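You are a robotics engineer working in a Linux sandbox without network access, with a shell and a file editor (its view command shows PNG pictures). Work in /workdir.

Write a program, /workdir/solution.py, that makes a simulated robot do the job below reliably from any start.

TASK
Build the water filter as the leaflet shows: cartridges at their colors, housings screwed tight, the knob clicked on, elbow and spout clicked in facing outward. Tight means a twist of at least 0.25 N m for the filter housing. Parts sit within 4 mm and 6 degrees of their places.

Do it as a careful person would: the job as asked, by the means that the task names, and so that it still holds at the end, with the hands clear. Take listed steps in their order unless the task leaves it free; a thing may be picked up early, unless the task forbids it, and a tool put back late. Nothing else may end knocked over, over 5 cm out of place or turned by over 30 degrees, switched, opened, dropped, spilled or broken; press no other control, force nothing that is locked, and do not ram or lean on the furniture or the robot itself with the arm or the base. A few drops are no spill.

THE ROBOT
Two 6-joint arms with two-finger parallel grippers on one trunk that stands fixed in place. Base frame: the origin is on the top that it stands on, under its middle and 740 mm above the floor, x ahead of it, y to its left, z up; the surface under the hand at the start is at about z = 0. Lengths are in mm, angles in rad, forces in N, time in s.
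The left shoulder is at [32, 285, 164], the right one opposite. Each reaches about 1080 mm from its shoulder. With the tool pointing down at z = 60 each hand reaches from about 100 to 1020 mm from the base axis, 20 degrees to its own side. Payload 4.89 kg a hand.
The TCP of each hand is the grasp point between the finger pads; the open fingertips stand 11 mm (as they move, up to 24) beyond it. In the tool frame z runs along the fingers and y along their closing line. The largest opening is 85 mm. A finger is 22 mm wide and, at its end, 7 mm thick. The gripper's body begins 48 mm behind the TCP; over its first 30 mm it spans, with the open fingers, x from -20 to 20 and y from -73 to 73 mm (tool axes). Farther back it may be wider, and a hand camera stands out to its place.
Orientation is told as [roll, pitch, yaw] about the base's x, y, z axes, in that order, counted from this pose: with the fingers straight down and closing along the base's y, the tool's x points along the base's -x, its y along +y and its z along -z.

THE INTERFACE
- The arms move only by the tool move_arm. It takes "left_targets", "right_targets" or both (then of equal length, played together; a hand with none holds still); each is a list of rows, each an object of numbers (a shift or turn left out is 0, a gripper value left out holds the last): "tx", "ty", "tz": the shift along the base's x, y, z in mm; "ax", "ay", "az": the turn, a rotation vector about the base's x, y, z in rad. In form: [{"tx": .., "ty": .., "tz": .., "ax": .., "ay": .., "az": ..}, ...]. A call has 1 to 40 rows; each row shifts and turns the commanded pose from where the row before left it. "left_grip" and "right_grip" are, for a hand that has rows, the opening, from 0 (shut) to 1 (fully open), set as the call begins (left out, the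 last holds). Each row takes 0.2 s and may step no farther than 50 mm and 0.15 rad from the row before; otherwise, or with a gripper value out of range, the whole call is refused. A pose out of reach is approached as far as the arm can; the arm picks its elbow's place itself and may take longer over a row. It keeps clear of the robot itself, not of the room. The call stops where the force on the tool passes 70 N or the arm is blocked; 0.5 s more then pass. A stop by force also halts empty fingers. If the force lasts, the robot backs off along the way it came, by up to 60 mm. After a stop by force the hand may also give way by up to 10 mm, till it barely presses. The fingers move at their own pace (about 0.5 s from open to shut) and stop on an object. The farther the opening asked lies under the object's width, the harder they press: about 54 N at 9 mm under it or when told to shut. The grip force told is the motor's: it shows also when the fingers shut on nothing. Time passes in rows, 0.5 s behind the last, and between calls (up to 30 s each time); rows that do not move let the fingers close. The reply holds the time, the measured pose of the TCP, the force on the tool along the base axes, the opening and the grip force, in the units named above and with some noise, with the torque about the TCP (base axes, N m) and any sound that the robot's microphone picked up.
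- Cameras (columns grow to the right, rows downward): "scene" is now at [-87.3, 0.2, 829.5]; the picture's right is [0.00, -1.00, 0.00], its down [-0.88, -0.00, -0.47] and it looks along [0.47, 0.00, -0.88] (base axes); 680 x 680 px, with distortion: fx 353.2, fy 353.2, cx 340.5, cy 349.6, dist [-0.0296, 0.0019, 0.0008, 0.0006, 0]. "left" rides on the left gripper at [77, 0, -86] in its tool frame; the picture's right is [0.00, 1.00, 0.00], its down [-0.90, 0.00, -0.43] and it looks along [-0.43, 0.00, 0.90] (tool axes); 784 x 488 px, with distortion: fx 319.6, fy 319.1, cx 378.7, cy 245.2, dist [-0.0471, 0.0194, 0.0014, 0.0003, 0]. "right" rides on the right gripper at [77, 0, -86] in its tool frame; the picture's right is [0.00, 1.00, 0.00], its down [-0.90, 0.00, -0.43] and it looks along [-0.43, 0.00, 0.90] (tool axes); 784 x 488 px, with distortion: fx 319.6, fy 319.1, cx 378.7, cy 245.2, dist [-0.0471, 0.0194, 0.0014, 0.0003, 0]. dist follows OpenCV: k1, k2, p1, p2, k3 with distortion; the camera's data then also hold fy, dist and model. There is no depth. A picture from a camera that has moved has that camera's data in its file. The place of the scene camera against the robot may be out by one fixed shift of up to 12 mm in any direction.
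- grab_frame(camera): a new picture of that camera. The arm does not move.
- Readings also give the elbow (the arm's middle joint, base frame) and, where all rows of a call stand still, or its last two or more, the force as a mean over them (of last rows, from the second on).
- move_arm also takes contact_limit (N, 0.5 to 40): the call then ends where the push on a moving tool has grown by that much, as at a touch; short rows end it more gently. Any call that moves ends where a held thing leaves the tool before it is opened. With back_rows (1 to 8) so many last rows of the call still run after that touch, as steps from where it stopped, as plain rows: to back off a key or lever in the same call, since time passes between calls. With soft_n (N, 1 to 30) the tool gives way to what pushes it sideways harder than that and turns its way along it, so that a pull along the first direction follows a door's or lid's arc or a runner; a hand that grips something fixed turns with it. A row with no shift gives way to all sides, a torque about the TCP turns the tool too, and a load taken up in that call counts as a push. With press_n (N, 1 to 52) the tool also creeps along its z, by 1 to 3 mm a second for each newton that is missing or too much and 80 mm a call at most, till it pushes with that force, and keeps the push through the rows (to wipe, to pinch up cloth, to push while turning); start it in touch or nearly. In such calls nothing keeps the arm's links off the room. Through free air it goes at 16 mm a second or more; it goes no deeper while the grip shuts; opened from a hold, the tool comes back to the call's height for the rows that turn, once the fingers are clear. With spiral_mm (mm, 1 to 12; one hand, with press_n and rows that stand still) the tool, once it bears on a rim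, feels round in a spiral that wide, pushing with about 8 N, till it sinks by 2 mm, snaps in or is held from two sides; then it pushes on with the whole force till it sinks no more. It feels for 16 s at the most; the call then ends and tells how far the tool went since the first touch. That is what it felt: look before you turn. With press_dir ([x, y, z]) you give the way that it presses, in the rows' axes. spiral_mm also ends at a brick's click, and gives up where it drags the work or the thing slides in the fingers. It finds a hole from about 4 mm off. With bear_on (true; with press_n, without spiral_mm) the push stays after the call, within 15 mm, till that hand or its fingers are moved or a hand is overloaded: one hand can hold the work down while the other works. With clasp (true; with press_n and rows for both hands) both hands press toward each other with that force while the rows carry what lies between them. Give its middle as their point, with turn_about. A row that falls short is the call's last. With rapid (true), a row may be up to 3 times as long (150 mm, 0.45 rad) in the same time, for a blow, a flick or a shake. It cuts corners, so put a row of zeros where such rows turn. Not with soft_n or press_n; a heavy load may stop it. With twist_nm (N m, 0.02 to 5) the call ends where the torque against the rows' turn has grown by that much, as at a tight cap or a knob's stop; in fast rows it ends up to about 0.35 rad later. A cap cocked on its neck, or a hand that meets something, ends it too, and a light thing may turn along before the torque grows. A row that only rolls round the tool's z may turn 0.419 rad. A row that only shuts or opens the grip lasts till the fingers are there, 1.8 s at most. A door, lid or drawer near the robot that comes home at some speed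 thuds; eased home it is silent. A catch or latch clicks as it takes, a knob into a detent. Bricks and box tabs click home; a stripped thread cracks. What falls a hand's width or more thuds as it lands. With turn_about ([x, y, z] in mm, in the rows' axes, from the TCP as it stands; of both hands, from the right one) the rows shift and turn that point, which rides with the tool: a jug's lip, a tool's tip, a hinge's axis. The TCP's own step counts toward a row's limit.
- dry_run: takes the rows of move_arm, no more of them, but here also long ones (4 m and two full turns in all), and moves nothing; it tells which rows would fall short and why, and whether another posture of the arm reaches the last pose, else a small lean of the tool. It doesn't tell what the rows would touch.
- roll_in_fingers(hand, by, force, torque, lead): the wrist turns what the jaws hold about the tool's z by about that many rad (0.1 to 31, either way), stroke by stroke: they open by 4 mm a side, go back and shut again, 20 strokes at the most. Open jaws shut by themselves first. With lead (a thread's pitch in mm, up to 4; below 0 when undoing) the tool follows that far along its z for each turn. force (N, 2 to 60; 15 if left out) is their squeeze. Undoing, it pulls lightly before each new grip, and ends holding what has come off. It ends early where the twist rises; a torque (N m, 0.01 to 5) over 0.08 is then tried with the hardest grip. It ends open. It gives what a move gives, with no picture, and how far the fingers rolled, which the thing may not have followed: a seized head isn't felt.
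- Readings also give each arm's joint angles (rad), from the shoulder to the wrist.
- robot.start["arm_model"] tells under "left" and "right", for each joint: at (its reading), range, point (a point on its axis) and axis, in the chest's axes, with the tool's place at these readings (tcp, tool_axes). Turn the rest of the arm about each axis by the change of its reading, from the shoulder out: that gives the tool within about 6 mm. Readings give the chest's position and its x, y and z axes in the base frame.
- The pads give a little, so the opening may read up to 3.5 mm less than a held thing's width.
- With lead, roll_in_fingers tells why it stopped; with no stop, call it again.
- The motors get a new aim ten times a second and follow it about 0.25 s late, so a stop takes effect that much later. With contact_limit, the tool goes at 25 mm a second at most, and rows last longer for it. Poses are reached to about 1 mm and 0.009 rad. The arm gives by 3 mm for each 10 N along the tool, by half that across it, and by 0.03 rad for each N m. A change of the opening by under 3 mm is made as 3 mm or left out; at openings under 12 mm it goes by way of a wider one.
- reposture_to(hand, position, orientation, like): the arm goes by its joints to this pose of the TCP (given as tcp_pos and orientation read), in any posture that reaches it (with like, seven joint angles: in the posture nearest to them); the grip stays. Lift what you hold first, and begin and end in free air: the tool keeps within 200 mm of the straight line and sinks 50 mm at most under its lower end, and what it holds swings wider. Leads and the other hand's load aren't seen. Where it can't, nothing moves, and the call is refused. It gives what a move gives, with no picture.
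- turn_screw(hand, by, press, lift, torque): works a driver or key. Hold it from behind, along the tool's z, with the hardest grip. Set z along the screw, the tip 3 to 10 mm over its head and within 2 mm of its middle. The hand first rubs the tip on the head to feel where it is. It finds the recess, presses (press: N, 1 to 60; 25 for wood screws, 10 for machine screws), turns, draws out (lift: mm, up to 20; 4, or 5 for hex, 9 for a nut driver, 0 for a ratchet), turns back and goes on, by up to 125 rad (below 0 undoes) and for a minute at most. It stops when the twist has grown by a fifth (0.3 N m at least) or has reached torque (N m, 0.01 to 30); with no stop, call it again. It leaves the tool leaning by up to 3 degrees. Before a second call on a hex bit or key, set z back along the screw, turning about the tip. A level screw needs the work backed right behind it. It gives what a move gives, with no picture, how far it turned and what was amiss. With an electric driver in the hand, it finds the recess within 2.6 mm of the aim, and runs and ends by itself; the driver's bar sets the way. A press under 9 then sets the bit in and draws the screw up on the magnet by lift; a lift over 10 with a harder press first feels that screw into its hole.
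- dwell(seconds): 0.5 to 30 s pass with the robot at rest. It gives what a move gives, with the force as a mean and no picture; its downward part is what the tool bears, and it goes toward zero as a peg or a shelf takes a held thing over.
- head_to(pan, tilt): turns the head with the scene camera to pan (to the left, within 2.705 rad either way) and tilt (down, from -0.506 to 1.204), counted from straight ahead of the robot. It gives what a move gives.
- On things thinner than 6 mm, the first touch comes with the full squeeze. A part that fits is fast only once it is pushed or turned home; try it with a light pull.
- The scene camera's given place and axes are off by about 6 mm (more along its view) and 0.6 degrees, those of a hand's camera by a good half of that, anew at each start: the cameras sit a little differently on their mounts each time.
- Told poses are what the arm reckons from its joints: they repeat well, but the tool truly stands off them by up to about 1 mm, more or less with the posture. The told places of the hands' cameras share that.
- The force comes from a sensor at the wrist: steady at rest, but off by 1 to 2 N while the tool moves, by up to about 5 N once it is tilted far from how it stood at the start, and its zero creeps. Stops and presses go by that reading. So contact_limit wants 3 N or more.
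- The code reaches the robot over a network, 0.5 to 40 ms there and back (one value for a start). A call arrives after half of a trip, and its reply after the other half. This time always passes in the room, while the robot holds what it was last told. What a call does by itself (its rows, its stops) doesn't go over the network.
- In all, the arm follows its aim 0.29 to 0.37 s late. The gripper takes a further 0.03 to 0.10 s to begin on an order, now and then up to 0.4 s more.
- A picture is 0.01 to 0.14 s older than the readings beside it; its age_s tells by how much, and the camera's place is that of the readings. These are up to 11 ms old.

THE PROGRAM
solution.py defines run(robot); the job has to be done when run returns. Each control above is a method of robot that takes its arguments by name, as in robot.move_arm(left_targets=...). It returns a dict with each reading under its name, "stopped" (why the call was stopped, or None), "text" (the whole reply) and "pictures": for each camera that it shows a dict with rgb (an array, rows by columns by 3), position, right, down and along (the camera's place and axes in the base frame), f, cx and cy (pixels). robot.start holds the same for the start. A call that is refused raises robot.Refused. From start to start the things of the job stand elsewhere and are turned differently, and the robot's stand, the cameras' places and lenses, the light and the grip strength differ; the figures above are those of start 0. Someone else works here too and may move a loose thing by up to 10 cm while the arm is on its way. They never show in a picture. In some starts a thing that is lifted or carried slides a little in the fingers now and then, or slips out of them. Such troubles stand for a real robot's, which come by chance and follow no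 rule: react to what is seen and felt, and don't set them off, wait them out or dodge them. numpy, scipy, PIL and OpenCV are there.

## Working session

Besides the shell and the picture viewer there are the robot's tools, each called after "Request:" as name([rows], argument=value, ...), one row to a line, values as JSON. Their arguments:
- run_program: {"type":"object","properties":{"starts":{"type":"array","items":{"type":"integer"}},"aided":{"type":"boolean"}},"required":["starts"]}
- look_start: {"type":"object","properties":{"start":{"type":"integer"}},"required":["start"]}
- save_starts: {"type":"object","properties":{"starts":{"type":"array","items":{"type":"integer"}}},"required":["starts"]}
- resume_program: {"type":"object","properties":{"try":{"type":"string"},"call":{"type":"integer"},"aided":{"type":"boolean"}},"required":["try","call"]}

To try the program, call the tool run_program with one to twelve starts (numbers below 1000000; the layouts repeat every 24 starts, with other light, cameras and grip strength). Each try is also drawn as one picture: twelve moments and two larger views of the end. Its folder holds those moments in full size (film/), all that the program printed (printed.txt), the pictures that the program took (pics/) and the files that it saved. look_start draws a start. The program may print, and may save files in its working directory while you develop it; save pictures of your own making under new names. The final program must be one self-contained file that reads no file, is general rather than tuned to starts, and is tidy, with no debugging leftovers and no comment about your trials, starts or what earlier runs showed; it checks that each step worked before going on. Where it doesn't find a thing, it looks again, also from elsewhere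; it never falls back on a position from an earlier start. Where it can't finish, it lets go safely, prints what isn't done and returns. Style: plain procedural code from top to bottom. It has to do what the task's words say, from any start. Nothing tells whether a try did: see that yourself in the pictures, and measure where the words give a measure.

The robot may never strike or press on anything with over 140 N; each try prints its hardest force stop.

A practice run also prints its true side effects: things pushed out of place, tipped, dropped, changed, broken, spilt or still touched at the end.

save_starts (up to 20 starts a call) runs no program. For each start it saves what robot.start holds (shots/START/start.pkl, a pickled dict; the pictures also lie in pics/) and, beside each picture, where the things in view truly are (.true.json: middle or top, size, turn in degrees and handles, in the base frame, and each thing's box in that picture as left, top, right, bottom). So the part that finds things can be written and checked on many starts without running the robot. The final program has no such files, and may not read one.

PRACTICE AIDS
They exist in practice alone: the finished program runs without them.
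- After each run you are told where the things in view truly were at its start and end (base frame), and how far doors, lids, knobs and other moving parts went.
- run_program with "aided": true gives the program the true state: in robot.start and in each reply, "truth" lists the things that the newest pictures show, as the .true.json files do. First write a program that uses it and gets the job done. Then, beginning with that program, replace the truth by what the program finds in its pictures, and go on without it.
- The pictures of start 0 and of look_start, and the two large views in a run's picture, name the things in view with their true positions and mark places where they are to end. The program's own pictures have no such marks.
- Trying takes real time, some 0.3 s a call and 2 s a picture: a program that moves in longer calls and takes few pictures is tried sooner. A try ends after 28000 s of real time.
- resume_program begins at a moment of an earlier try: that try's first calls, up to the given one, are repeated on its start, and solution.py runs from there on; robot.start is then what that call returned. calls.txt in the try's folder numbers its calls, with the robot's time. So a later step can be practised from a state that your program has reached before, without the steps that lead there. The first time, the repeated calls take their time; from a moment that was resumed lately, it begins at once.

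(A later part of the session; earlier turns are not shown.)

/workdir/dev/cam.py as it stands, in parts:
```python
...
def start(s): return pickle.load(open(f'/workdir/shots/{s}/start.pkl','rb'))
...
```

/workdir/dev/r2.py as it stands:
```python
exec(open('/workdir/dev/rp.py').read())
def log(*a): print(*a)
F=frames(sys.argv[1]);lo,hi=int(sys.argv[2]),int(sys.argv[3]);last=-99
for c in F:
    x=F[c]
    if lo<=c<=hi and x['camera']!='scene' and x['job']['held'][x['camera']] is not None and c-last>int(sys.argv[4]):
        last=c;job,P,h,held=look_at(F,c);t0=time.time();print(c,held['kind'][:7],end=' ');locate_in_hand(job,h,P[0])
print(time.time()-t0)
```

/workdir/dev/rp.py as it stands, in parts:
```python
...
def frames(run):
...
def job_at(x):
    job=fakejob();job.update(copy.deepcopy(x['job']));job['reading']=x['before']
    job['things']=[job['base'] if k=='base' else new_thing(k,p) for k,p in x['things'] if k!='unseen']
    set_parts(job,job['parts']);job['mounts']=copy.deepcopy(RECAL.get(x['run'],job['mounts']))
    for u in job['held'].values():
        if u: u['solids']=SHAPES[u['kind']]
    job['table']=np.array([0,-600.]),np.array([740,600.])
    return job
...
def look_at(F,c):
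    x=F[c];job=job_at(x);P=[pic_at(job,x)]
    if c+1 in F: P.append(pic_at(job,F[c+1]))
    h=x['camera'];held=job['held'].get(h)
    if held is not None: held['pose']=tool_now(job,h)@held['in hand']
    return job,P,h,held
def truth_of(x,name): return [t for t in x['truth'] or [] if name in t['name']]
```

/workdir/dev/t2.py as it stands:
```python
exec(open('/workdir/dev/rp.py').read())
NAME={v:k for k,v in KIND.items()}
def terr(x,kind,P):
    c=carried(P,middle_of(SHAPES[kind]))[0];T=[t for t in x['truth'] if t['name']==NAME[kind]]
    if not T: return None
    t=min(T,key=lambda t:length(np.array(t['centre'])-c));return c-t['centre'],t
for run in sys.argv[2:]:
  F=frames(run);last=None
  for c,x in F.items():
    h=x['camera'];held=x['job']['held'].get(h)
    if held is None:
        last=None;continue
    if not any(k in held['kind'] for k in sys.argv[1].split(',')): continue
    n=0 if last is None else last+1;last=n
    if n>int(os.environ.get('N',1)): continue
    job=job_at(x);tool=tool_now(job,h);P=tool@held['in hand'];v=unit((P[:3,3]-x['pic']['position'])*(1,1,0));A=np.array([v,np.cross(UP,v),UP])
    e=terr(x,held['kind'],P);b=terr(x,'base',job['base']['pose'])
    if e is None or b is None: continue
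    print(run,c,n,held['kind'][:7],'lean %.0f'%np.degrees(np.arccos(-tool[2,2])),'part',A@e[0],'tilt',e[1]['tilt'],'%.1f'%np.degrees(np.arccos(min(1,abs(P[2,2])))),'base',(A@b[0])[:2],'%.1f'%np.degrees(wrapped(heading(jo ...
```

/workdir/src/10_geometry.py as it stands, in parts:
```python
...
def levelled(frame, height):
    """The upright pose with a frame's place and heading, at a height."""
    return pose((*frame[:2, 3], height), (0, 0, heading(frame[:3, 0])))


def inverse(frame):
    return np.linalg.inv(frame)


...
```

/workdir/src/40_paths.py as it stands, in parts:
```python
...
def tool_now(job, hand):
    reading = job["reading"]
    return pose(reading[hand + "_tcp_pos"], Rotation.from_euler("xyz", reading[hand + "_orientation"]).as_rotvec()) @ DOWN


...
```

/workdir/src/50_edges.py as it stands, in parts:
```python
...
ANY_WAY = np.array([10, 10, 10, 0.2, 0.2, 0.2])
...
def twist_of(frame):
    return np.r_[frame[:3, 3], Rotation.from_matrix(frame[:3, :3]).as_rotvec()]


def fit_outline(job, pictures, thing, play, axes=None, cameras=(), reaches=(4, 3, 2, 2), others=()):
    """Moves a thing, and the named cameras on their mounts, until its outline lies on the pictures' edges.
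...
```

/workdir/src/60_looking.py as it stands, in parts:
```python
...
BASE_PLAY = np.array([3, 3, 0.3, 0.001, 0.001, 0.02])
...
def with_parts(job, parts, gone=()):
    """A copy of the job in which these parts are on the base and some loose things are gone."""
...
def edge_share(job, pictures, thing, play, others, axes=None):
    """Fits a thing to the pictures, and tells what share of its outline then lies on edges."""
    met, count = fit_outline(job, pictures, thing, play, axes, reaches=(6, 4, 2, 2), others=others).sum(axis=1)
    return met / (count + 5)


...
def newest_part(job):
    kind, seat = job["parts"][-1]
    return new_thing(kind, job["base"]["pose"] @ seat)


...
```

View /workdir/view/a.png

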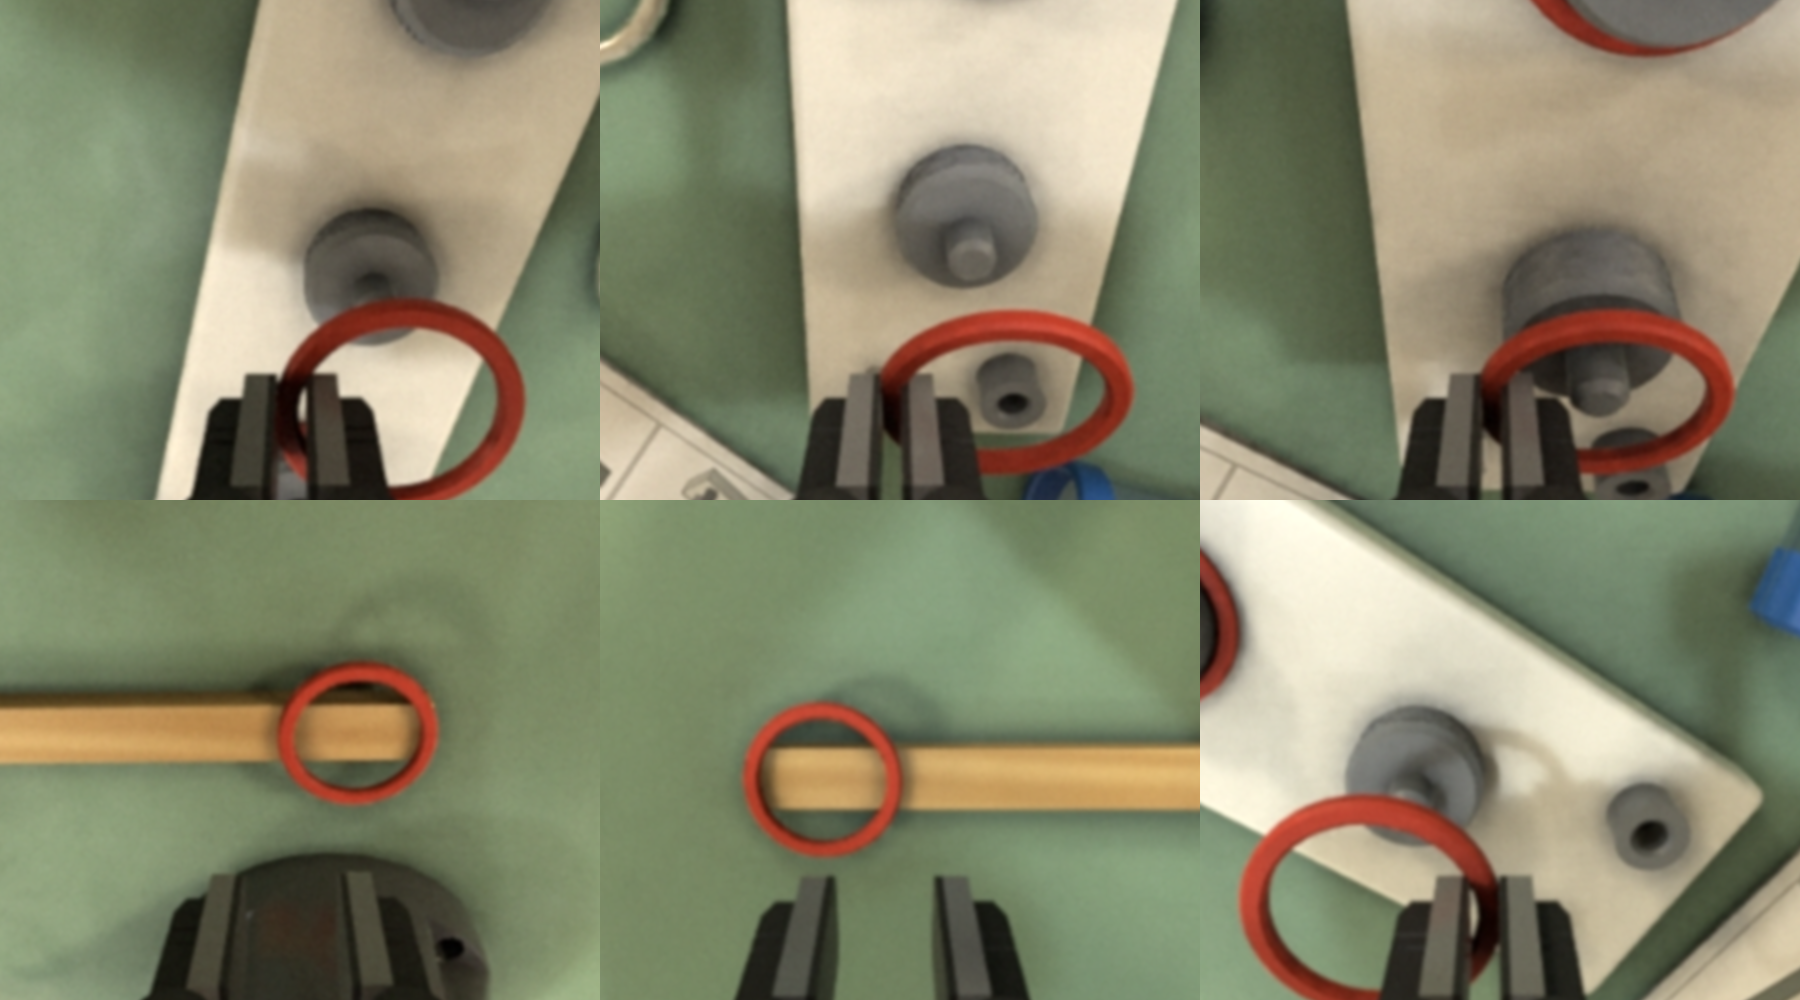

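```bash
cd /workdir; grep -A8 TROUBLE runs/039_start2/log.txt | cut -c1-250; grep HEARD runs/039*/log.txt | cut -c1-120; L(){ awk -v a=$2 -v b=$3 '$1>=a && $1<=b' runs/$1/log.txt | grep -v "  base " | cut -c1-150; }; L 039_start7 33 95; L 039_start2 566 614; L 039_start7 716 750
```

```text
  82 TROUBLE the right arm was stopped on a straight way 3
right_joint angles: [1.126, 0.389, 0.0, 1.564, 1.951, 1.567, 1.131]
right_elbow: [123.0, -271.1, 556.9]
right joints allow a turn about the tool's z of: [1.92, -4.189]
chest position: [0.1, -0.2, 163.9]
chest axes: [[1.0, 0.0, 0.0], [0.0, 1.0, 0.0], [0.0, 0.0, 1.0]]
head pan, tilt: [-0.003, 1.049]
  98 survey []
  98 == step 0 elbow 253.2
runs/039_start0/log.txt: 181    HEARD heard: snap
runs/039_start0/log.txt: 639    HEARD heard: snap
runs/039_start0/log.txt: 687    HEARD heard: snap
runs/039_start2/log.txt:  80    HEARD heard: snap
runs/039_start2/log.txt: 615    HEARD heard: snap
runs/039_start2/log.txt: 660    HEARD heard: snap
runs/039_start4/log.txt:  91    HEARD heard: snap
runs/039_start4/log.txt: 562    HEARD heard: snap
runs/039_start4/log.txt: 853    HEARD heard: snap
runs/039_start7/log.txt:  97    HEARD heard: snap
runs/039_start7/log.txt: 625    HEARD heard: snap
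runs/039_start7/log.txt: 747    HEARD heard: snap
  33 cal [0.54 0.69 0.62 0.72 0.68 0.76 0.77 0.65]
  33 survey []
  33 == step 0 elbow 75.2
  33 fetch elbow right [ 533.46 -347.38   11.  ] lie [ 0.93 -0.   -0.36] merit 5.4
  38   locate elbow True 0.66 1799 0.6
  40   feel [-0.07  0.36  0.4 ] [0.6, -0.7, 0.9] 
  41   closed elbow 40.0 57.8
  46   held [0.5  0.55 0.54] 0 [-0.17 -0.86  0.13  0.83 -0.07 -0.39]
  46   line up [ -0.37  -0.8  -35.09]
  51   held [0.48 0.52 0.58] 0 [ 0.07 -0.11  0.47  3.04  0.16 -1.18]
  51   line up [ 0.18  0.22 -0.29]
  53   feel [ 0.27 -0.39  9.08] [4.1, -2.7, 1.3] stopped in row 13 (right hand): the forc
  57   held [0.52 0.5  0.59] 0 [-0.14  0.01 -0.02  0.4   0.2  -0.15]
  57   line up [ 0.73 -0.65  0.31]
  62   feel [-0.1  0.   0.3] [4.6, -7.2, 3.5] 
  67   inspect elbow [0.56 0.5 ] [ 0.34 -0.09 -2.4  -0.03  0.39 -6.31] [-0.39  0.81 -1.56  1.27  1.   -6.57]
  67 facing 107.0 101
  70   feel [0.25 0.23 0.28] [0.6, 0.7, 1.0] 
  71   closed elbow 22.1 53.6
  72   turn 1.81 [0.3 0.2 0. ] [-0.2, 0.5, 0.1] [-0.05, 0.0, 0.0] 
  77   inspect elbow [0.55 0.55] [ 0.07  0.12 -2.45 -0.02 -0.26  0.18] [-0.08  0.46 -2.58  0.5   0.02  0.1 ]
  77 facing 3.5 4
  79   feel [0.79 0.04 0.15] [-0.3, 0.1, 0.7] 
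  80   closed elbow 22.1 54.7
  81   turn 0.06 [0. 0. 0.] [0.9, -0.1, 1.0] [0.02, 0.17, 0.02] 
  86   inspect elbow [0.47 0.49] [ 0.15 -0.06 -1.93  0.18 -0.09  0.94] [ 0.25  1.1  -2.57  1.81  0.28  0.47]
  86 facing -0.5 0
  89   inspect elbow [0.47 0.49] [ 0.02  0.13 -2.46  0.19  0.1   0.35] [-0.15 -0.18 -2.77 -0.23  0.21  0.64]
  94   feel [ 0.1   0.67 11.04] [0.3, 0.3, 1.5] stopped in row 25 (right hand): the forc
  95 press 20 False 32.26 [-1.5, -1.5, 20.8]
 566 == step 10 knob 1301.5
 566 fetch knob right [ 339.86 -227.64   -0.01] lie [ 0.34 -0.   -0.94] merit 7.7
 571   locate knob True 0.77 999 0.39
 575   feel [-0.12 -0.21  0.92] [0.1, -1.3, -0.5] 
 576   closed knob 26.9 47.4
 579   held [0.35 0.27 0.23] 0 [ 0.12  0.03  0.23  1.99 -0.06 -5.2 ]
 579   line up [  0.02  -1.94 -35.36]
 584   held [0.32 0.34 0.51] 2 [-4.22 -0.37  5.35  0.51 -7.25 -0.37]
 584   line up [-4.33  1.23  6.49]
 589   held [0.44 0.4  0.41] 0 [ 0.03  0.07 -0.07  1.15  0.01 -2.12]
 589   line up [ 0.55  0.42 -0.09]
 594   feel [0.7 0.  3.7] [0.3, -0.5, 0.5] stopped in row 16 (right hand): the forc
 596   held [0.46 0.4  0.45] 0 [ 0.03  0.22 -0.16  0.11  0.02 -0.19]
 596   line up [ 0.51 -0.39 -0.14]
 599   feel [0.43 0.41 3.85] [-0.7, 0.1, 0.3] stopped in row 16 (right hand): the forc
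 601   held [0.45 0.41 0.46] 0 [ 0.21 -0.29  0.02 -0.05 -0.01  0.14]
 601   line up [ 0.81 -1.03  0.68]
 606   feel [1.43 0.46 0.03] [2.2, 0.5, 0.9] 
 611   inspect knob [0.55] [-0.38  0.03 -0.69 -0.42 -0.59 -2.75]
 613   feel [ 0.21  0.22 12.32] [0.7, 0.3, 1.0] stopped in row 24 (right hand): the forc
 614 press 20 False 31.04 [-1.0, -0.3, 19.9]
 716 survey []
 716 == step 11 spout 1534.4
 716 fetch spout left [401.99  40.13  14.7 ] lie [-0.72 -0.   -0.7 ] merit 5.5
 720   locate spout True 0.71 4145 0.39
 723   feel [-0.26  0.01 -0.06] [2.2, -3.0, 1.3] 
 724   closed spout 16.8 57.8
 727   held [0.45 0.42 0.45] 0 [ 0.27  0.35  0.3  -0.07 -0.02  0.41]
 727   line up [  1.45   0.93 -33.38]
 732   held [0.46 0.49 0.45] 0 [-0.07 -0.04  0.26 -0.06 -0.09  0.02]
 732   line up [0.   0.47 0.35]
 734   feel [ 0.19 -0.33  0.06] [1.4, -3.4, 1.1] 
 739   inspect spout [0.62 0.64] [-0.2   0.04 -2.88  0.02 -0.55 -0.46] [-0.06 -0.06 -3.84  0.01 -0.66 -0.37]
 739 facing 1.1 1
 742   inspect spout [0.6  0.63] [ 0.59 -0.17 -3.08 -0.08 -0.24 -0.35] [ 1.29 -0.21 -5.33 -0.11 -0.27 -0.28]
 744   feel [ 0.41 -0.4   0.03] [-0.2, -0.4, 0.0] 
 745   closed spout 8.1 60.6
 746 press 20 False 35.23 [-1.1, 0.8, 19.9]
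 747    HEARD heard: snap
 747 press 35 True 30.13 [-4.1, 3.8, 32.0]
```

```bash
cd /workdir; cat > solution.py <<'E'
def run(robot):
    print(robot.start["text"])
E
```

```text
(no output)
```

Request:
resume_program(try="039_start2", call=82)

```text
start 2: the program ran to its end; ended at 216 s after 0 calls; force stops 0; side effects: none; picture: runs/040_start2/film.png
truly, at the start (base frame, mm): water filter base middle [316.0, 82.0, 33.0], turned -48.0 degrees; seal ring middle [178.0, -195.0, 15.0], turned -67.0 degrees; seal ring middle [211.0, -273.0, 15.0], turned -67.0 degrees; seal ring middle [244.0, -350.0, 15.0], turned -67.0 degrees; green filter cartridge middle [297.0, 487.0, 45.0], turned 95.0 degrees; filter housing middle [344.0, 357.0, 57.0], turned -63.0 degrees; filter housing middle [476.0, 509.0, 28.0], turned 177.0 degrees; filter housing middle [479.0, 339.0, 28.0], turned -11.0 degrees; inlet elbow middle [430.0, -142.0, 9.0], turned 87.0 degrees; flow knob middle [341.0, -228.0, 11.0], turned 8.0 degrees; filter spout middle [432.0, -405.0, 10.0], turned -46.0 degrees; spout holder middle [447.0, -245.0, 11.0], turned -90.0 degrees; water filter leaflet middle [627.0, 50.0, 133.0], turned -94.0 degrees
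truly, at the end (base frame, mm): water filter base middle [316.0, 82.0, 33.0], turned -48.0 degrees; seal ring middle [178.0, -195.0, 15.0], turned -67.0 degrees; white filter cartridge middle [180.0, 347.0, 45.0], turned -129.0 degrees; seal ring middle [211.0, -273.0, 15.0], turned -67.0 degrees; black filter cartridge middle [215.0, 460.0, 45.0], turned 104.0 degrees; seal ring middle [244.0, -350.0, 15.0], turned -67.0 degrees; green filter cartridge middle [297.0, 487.0, 45.0], turned 95.0 degrees; filter housing middle [344.0, 357.0, 57.0], turned -63.0 degrees; filter housing middle [476.0, 509.0, 28.0], turned 177.0 degrees; filter housing middle [479.0, 339.0, 28.0], turned -11.0 degrees; inlet elbow middle [202.0, 210.0, 55.0], turned -50.0 degrees; flow knob middle [341.0, -228.0, 11.0], turned 8.0 degrees; filter spout middle [432.0, -405.0, 10.0], turned -46.0 degrees; water filter leaflet middle [627.0, 50.0, 133.0], turned -94.0 degrees
t: 216.4
left_tcp_pos: [273.2, 168.0, 958.9]
left_orientation: [0.689, -1.548, -0.857]
left_force: [3.1, 4.5, -6.2]
left_torque: [-0.28, -1.03, -0.72]
left_gripper_width: 85.1
left_finger_force: 0.1
left_joint angles: [1.009, -0.248, 0.0, 0.997, 2.293, 2.41, 0.005]
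left_elbow: [-0.9, 504.0, 576.0]
right_tcp_pos: [207.1, 202.0, 169.1]
right_orientation: [0.002, 0.004, -0.005]
right_force: [-0.7, -0.7, -0.6]
right_torque: [0.11, -0.09, -0.03]
right_gripper_width: 0.0
right_finger_force: 41.5
right_joint angles: [1.126, 0.389, 0.0, 1.564, 1.951, 1.567, 1.131]
right_elbow: [123.0, -271.0, 556.7]
right joints allow a turn about the tool's z of: [1.92, -4.189]
chest position: [0.1, -0.2, 163.9]
chest axes: [[1.0, 0.0, 0.0], [0.0, 1.0, 0.0], [0.0, 0.0, 1.0]]
head pan, tilt: [-0.003, 1.049]
```

```bash
cd /workdir; cat > dev/t4.py <<'E'
exec(open('/workdir/dev/rp.py').read())
for run in sys.argv[1:]:
  F=frames(run);last=None
  for c,x in F.items():
    h=x['camera'];parts=x['job']['parts']
    if h=='scene' or not parts or parts[-1][0]!='ring' or x['job']['held'][h] is not None or len(parts)==last: continue
    last=len(parts);job,P,h,held=look_at(F,c);P=P[:1];b=job['base'];b['pose']=levelled(b['pose'],0)
    fit_outline(job,P,b,BASE_PLAY,reaches=(6,4,2,2))
    part=newest_part(job);axes=part['pose'];others=with_parts(job,job['parts'][:-1])['things'];out=[]
    for play in np.array([1,1,.5,.005,.005,.01]),ANY_WAY:
        u=dict(part);out+=[round(edge_share(job,P,u,play,others,axes),2),twist_of(inverse(axes)@u['pose'])[:5]*(1,1,1,57,57)]
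    print(run,c,*out)
E
OMP_NUM_THREADS=1 python3 dev/t4.py 036 039_start0 039_start4 039_start7 039_start2; OMP_NUM_THREADS=1 python3 dev/r2.py 039_start2 570 600 0;python3 dev/t2.py knob 039_start2; python3 - <<'E'
exec(open('/workdir/dev/rp.py').read())
F=frames('039_start2')
for c in 579,584,589,596: print(c,[(t['centre'],t['tilt']) for t in truth_of(F[c],'knob')], tool_now(job_at(F[c]),'right')[:3,3])
E
```

```text
036 227 0.88 [-0.05 -1.03  0.02  0.08  0.09] 0.89 [-0.34 -0.82 -1.02  1.68  2.38]
036 268 0.85 [ 0.74 -0.5  -0.13 -0.03  0.08] 0.87 [ 0.31 -0.76 -1.67 -0.88  3.31]
036 301 0.85 [-0.95 -0.12 -0.15  0.11 -0.04] 0.91 [-0.75  0.56 -2.23  4.01 -2.51]
039_start0 216 0.79 [-0.19 -0.22 -0.17 -0.05  0.09] 0.83 [-0.87 -0.58 -2.55 -1.98  4.53]
039_start0 245 0.79 [ 0.97  0.1   0.1  -0.09  0.09] 0.81 [ 0.76 -0.11 -0.82 -2.76  2.62]
039_start0 286 0.85 [ 0.5   0.64  0.01 -0.04  0.09] 0.86 [ 0.13  0.4  -1.22 -1.63  2.98]
039_start4 127 0.81 [ 0.88  0.57 -0.22 -0.1   0.03] 0.8 [ 0.66 -0.96 -3.27 -1.14  0.59]
039_start4 163 0.84 [-0.18 -0.97 -0.28  0.06  0.01] 0.83 [-0.19 -0.1  -2.64  4.41 -0.25]
039_start4 191 0.71 [-0.93  0.28 -0.34 -0.02 -0.02] 0.69 [ 1.07 -0.53 -3.11 -1.49 -6.75]
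039_start7 130 0.85 [-0.07 -1.06  0.01  0.09  0.06] 0.84 [-0.35 -0.82 -1.07  2.38  1.64]
039_start7 196 0.92 [-0.69  0.32  0.12  0.11 -0.09] 0.91 [-0.43  0.65 -0.95  2.7  -2.37]
039_start7 256 0.86 [ 1.18  0.48 -0.17  0.03  0.1 ] 0.88 [ 0.41  0.72 -2.17  0.69  4.4 ]
039_start2 154 0.81 [ 1.01 -0.12 -0.11  0.11  0.04] 0.83 [ 0.86  0.59 -1.98  4.96  2.46]
039_start2 193 0.82 [ 1.31 -0.01 -0.23 -0.09  0.07] 0.89 [ 1.31 -0.67 -2.36 -5.62  3.43]
039_start2 230 0.84 [ 1.03 -0.21 -0.37 -0.03  0.04] 0.88 [ 0.64 -0.72 -2.51 -2.79  2.  ]
579 knob   held [0.46 0.45 0.47] 0 [-0.34 -0.02 -0.1   0.06  0.05 -0.15]
584 knob   held [0.45 0.31 0.46] 0 [-0.28 -0.21 -0.05  1.18  0.08 -3.31]
589 knob   held [0.38 0.42 0.38] 0 [-0.07  0.16 -0.18  0.09 -0.01 -0.04]
596 knob   held [0.38 0.42 0.41] 0 [-0.13  0.28 -0.14  0.   -0.02  0.04]
0.42393040657043457
039_start2 579 0 knob lean 20 part [-0.43 -0.29  1.03] tilt 0 0.3 base [0.23 0.12] 0.5
039_start2 584 1 knob lean 20 part [-0.65  0.3   1.36] tilt 0 0.2 base [-0.72 -1.31] 0.4
579 [([397.0, -45.0, 94.0], 0)] [400.8 -45.6 112. ]
584 [([397.0, -48.0, 58.0], 0)] [400.8 -48.1  76.5]
589 [([394.0, -47.0, 65.0], 7)] [400.3 -47.4  82.7]
596 [([394.0, -46.0, 65.0], 7)] [400.4 -46.8  82.6]
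```

```bash
cd /workdir && wc -l src/*.py && cat src/10_geometry.py src/20_shapes.py
```

```text
   96 src/10_geometry.py
  173 src/20_shapes.py
  103 src/30_arm.py
  231 src/40_paths.py
  142 src/50_edges.py
  250 src/55_search.py
  232 src/60_looking.py
  197 src/70_grasps.py
  147 src/80_handling.py
  221 src/90_steps.py
 1792 total
"""Builds the water filter in the leaflet's order: elbow, seal rings, cartridges, housings, knob, spout.

Lengths are in mm and angles in rad. A pose is a 4 x 4 matrix. A part's frame has its origin at the
middle of its foot, z up its axis and x along its nozzle or hook. All that is known about the robot
and the things on the table is kept in one dict, called job.
"""
import itertools

import cv2
import numpy as np
from scipy.sparse.csgraph import dijkstra
from scipy.spatial.transform import Rotation


# ---------------------------------------------------------------- poses

def pose(position=(0, 0, 0), turn=(0, 0, 0)):
    """The pose with this position and rotation vector, or the poses for rows of them."""
    position, turn = np.broadcast_arrays(position, turn)
    frame = np.tile(np.eye(4), position.shape[:-1] + (1, 1))
    frame[..., :3, :3] = Rotation.from_rotvec(np.array(turn, float)).as_matrix()
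    frame[..., :3, 3] = position
    return frame


def spin(angle):
    return pose(turn=np.multiply.outer(angle, (0, 0, 1)))


def pitch(angle):
    return pose(turn=np.multiply.outer(angle, (0, 1, 0)))


def shifted(frame, shift):
    moved = frame.copy()
    moved[..., :3, 3] += shift
    return moved


def raised(frame, height):
    return shifted(frame, (0, 0, height))


def backed(tool, distance):
    """A tool pose drawn back along its fingers."""
    return shifted(tool, -distance * tool[..., :3, 2])


def levelled(frame, height):
    """The upright pose with a frame's place and heading, at a height."""
    return pose((*frame[:2, 3], height), (0, 0, heading(frame[:3, 0])))


def inverse(frame):
    return np.linalg.inv(frame)


def carried(frame, points):
    """Points given in a frame (or in each of several frames), in that frame's parent."""
    return np.asarray(points, float) @ np.swapaxes(frame[..., :3, :3], -1, -2) + frame[..., None, :3, 3]


def turn_between(first, second):
    return Rotation.from_matrix(second[:3, :3] @ first[:3, :3].T).as_rotvec()


def length(vectors):
    return np.sqrt(np.sum(np.square(vectors), axis=-1))


def unit(vectors):
    return vectors / np.maximum(length(vectors), 1e-9)[..., None]


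def heading(vector):
    return np.arctan2(vector[1], vector[0])


def wrapped(angle):
    return (angle + np.pi) % (2 * np.pi) - np.pi


def circle(count):
    return np.arange(count) * 2 * np.pi / count


def line(first, second, step=5.0, turn=0.05):
    """Poses on the straight way from one pose to another, without the first."""
    shift, rotation = second[:3, 3] - first[:3, 3], turn_between(first, second)
    count = int(max(1, np.ceil(length(shift) / step), np.ceil(length(rotation) / turn)))
    share = np.arange(1, count + 1)[:, None] / count
    frames = np.tile(first, (count, 1, 1))
    frames[:, :3, :3] = Rotation.from_rotvec(share * rotation).as_matrix() @ first[:3, :3]
    return shifted(frames, share * shift)


# ---------------------------------------------------------------- the shapes of the things

def turned(colour, profile, at=(0, 0, 0), axis=(0, 0, 1), bore=0.0, rims=True):
    """A round solid, from its (height, radius) profile along an axis."""
    heights, radii = np.array(profile, float).T
    at, axis = np.array(at, float), unit(np.array(axis, float))
    ends, spread = at + heights[[0, -1], None] * axis, radii.max() * np.sqrt(1.0001 - axis ** 2)
    return dict(colour=colour, heights=heights, radii=radii, at=at, axis=axis, bore=bore, rims=rims, rounding=0.0,
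                low=ends.min(axis=0) - spread, high=ends.max(axis=0) + spread)


def block(colour, low, high, rounding=0.0):
    return dict(colour=colour, low=np.array(low, float), high=np.array(high, float), rounding=rounding)


def tube(colour, points, radius):
    return [turned(colour, [(0, radius), (length(b - a), radius)], a, b - a, rims=False)
            for a, b in zip(points, points[1:])]


def cartridge(colour):
    return [turned(colour, [(0, 18.15), (90, 18.15)], bore=8.6),
            turned("grey", [(1.6, 18.35), (8.2, 18.35)]), turned("grey", [(81.8, 18.35), (88.4, 18.35)])]


# Places on the base, whose x runs from the inlet to the outlet.
DECK, SOCKET_TOP, STEM_TOP, BOSS_TOP, PEG_TOP = 30.0, 46.0, 40.0, 50.0, 65.0
INLET, OUTLET, STEM = (-162.0, 0.0), (152.0, 24.0), (152.0, -26.0)
BOSSES = [(-100.0, 0.0), (-10.0, 0.0), (80.0, 0.0)]
CARTRIDGES = ["white cartridge", "black cartridge", "green cartridge"]
FACING = {"elbow": np.pi, "spout": 0.0}
PIN = 14.0
# Where the spout's foot stands in its holder.
HOLES = [(-28.5, 0.0, 8.0), (28.5, 0.0, 8.0)]
HOOK = np.array([(0, 0, 88)] + [(33 - 33 * np.cos(a), 0, 124 + 33 * np.sin(a)) for a in np.linspace(0, np.pi, 7)]
                + [(66, 0, 114)])

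SHAPES = {
    "base": [block("white", (-185, -52, 3), (185, 52, DECK), rounding=4),
             turned("white", [(DECK, 4), (STEM_TOP, 4)], STEM + (0,))]
            + [turned("grey", [(DECK, 20.7), (46.3, 20.7), (BOSS_TOP, 18.5)], at + (0,)) for at in BOSSES]
            + [turned("grey", [(49.5, 6.5), (62.8, 6.5), (PEG_TOP, 4.5)], at + (0,)) for at in BOSSES]
            + [turned("grey", [(DECK, 12), (SOCKET_TOP, 12)], at + (0,), bore=6.75) for at in (INLET, OUTLET)],
    "elbow": [turned("blue", [(0, 3.6), (1.2, 4.9), (PIN + 0.5, 4.9)]),
              turned("blue", [(PIN, 10.8), (42, 10.8), (45, 8)]),
              turned("white", [(9.5, 7), (21, 7)], (0, 0, 33.1), (1, 0, 0)),
              turned("white", [(20.6, 5.7), (29.6, 4.8)], (0, 0, 33.1), (1, 0, 0))],
    "ring": [turned("red", [(1.2, 27), (3.8, 27)], bore=21.9)],
    "white cartridge": cartridge("white"),
    "black cartridge": cartridge("black"),
    "green cartridge": cartridge("green"),
    "housing": [turned("blue", [(0, 27.9), (16, 27.9)], bore=22.6),
                turned("clear", [(16, 25.8), (94, 25.8)], rims=False),
                turned("blue", [(94, 26.6), (112.5, 26.6), (113.8, 24.4)])],
    "knob": [turned("black", [(0, 12.9), (19.8, 12.9), (22, 11)])],
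    "spout": [turned("metal", [(0, 3.6), (1.2, 4.9), (PIN + 0.5, 4.9)]),
              turned("metal", [(PIN, 14), (18, 14)]),
              turned("metal", [(17.5, 8.5), (84, 8.5), (89.5, 4.2)])] + tube("metal", HOOK, 3.9),
    "holder": [block("wood", (-55, -26, 0), (55, 26, 22))],
    "rest": [block("wood", (-110, -11, 0), (110, 11, 12))],
    "leaflet": [block("paper", (-210, 0, 0), (210, 1, 297))],
    "prop": [block("paper", (-210, 0, 0), (210, 195, 4)), block("paper", (-150, 100, 0), (150, 195, 170))],
}


def lying(height, slope=0.0, roll=0.0):
    """The pose of a part on its side, its top toward +x and lower than its foot by the slope."""
    return pose((0, 0, height)) @ pitch(np.pi / 2 + slope) @ spin(roll)


def on_its_top(height):
    return pose((0, 0, height), (np.pi, 0, 0))


# The ways in which each thing can rest, up to its place and heading on the table.
RESTING = {
    "leaflet": [pose((0, 0, 4.7), (-0.524, 0, 0))],
    "base": [pose()],
    "holder": [pose()],
    "rest": [pose()],
    "housing": [lying(27.9, 0.011), pose(), on_its_top(113.8)],
    "white cartridge": [pose(), lying(18.6)],
    "black cartridge": [pose(), lying(18.6)],
    "green cartridge": [pose(), lying(18.6)],
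    "ring": [pose((0, 0, 12)), pose()],
    "spout": [lying(14.7, 0.085, 1.645), lying(14.7, 0.085, -1.645)],
    "elbow": [lying(11, 0, 1.37), lying(11, 0, -1.37), on_its_top(45)],
    "knob": [pose(), lying(13)],
}


def bounds(solids):
    return np.min([solid["low"] for solid in solids], axis=0), np.max([solid["high"] for solid in solids], axis=0)


def middle_of(solids):
    return np.mean(bounds(solids), axis=0)


def moved(solids, frame):
    """Round solids given in a frame, in that frame's parent."""
    return [turned(solid["colour"], np.stack([solid["heights"], solid["radii"]], 1), carried(frame, solid["at"])[0],
                   frame[:3, :3] @ solid["axis"], solid["bore"], solid["rims"]) for solid in solids]


def distance_to(solids, points, hollow=False):
    """How far points, given in a thing's frame, lie outside its solids (below 0: inside)."""
    nearest = np.full(points.shape[:-1], np.inf)
    for solid in solids:
        if "axis" not in solid:
            beyond = np.maximum(solid["low"] - points, points - solid["high"]) + solid["rounding"]
        else:
            offset = points - solid["at"]
            height = offset @ solid["axis"]
            radius = np.sqrt(np.maximum(np.sum(offset * offset, axis=-1) - height ** 2, 0))
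            across = radius - np.interp(height, solid["heights"], solid["radii"])
            if hollow and solid["bore"]:
                across = np.maximum(across, solid["bore"] - radius)
            beyond = np.stack([across, np.maximum(solid["heights"][0] - height, height - solid["heights"][-1])], -1)
        distance = length(np.maximum(beyond, 0)) + np.minimum(beyond.max(axis=-1), 0)
        nearest = np.minimum(nearest, distance - solid["rounding"])
    return nearest


def square_to(axis):
    """Two directions square to an axis and to each other."""
    first = unit(np.cross(axis, (0, 1, 0) if abs(axis[1]) < 0.9 else (1, 0, 0)))
    return first, np.cross(axis, first)


def corners_of(solid):
    """Points whose hull is the solid."""
    if "axis" not in solid:
        return np.array(list(itertools.product(*zip(solid["low"], solid["high"]))))
    around = np.c_[np.cos(circle(14)), np.sin(circle(14))] @ square_to(solid["axis"])
    return np.vstack([solid["at"] + height * solid["axis"] + radius * around
                      for height, radius in zip(solid["heights"], solid["radii"])])


def spread(low, high, step):
    """The middles of equal pieces, about a step long, between two values."""
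    count = max(1, round((high - low) / step))
    return low + (high - low) * (np.arange(count) + 0.5) / count


def skin(solids, step):
    """Points all over the outside of solids, about a step apart, with their normals and colours."""
    points, normals, colours = [], [], []
    for solid in solids:
        patches = []
        if "axis" not in solid:
            for axis, (side, sign) in itertools.product(range(3), (("low", -1), ("high", 1))):
                ticks = [spread(low, high, step) for low, high in zip(solid["low"], solid["high"])]
                ticks[axis] = solid[side][axis]
                patches.append((np.stack(np.meshgrid(*ticks), -1).reshape(-1, 3), sign * np.eye(3)[axis]))
        else:
            heights, radii = solid["heights"], solid["radii"]
            hoops = [(height, np.interp(height, heights, radii), 0) for height in spread(heights[0], heights[-1], step)]
            for end, sign in (0, -1), (-1, 1):
                hoops += [(heights[end], radius, sign) for radius in spread(solid["bore"], radii[end], step)]
            first, second = square_to(solid["axis"])
            for height, radius, sign in hoops:
                angles = circle(max(4, round(2 * np.pi * radius / step)))[:, None] + height
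                outward = np.cos(angles) * first + np.sin(angles) * second
                patches.append((solid["at"] + height * solid["axis"] + radius * outward,
                                sign * solid["axis"] if sign else outward))
        for patch, normal in patches:
            points.append(patch)
            normals.append(np.broadcast_to(normal, patch.shape))
            colours += [solid["colour"]] * len(patch)
    points, normals = np.vstack(points), np.vstack(normals)
    outside = distance_to(solids, points + 1.5 * normals, hollow=True) > 0
    return points[outside], normals[outside], np.array(colours)[outside]
```

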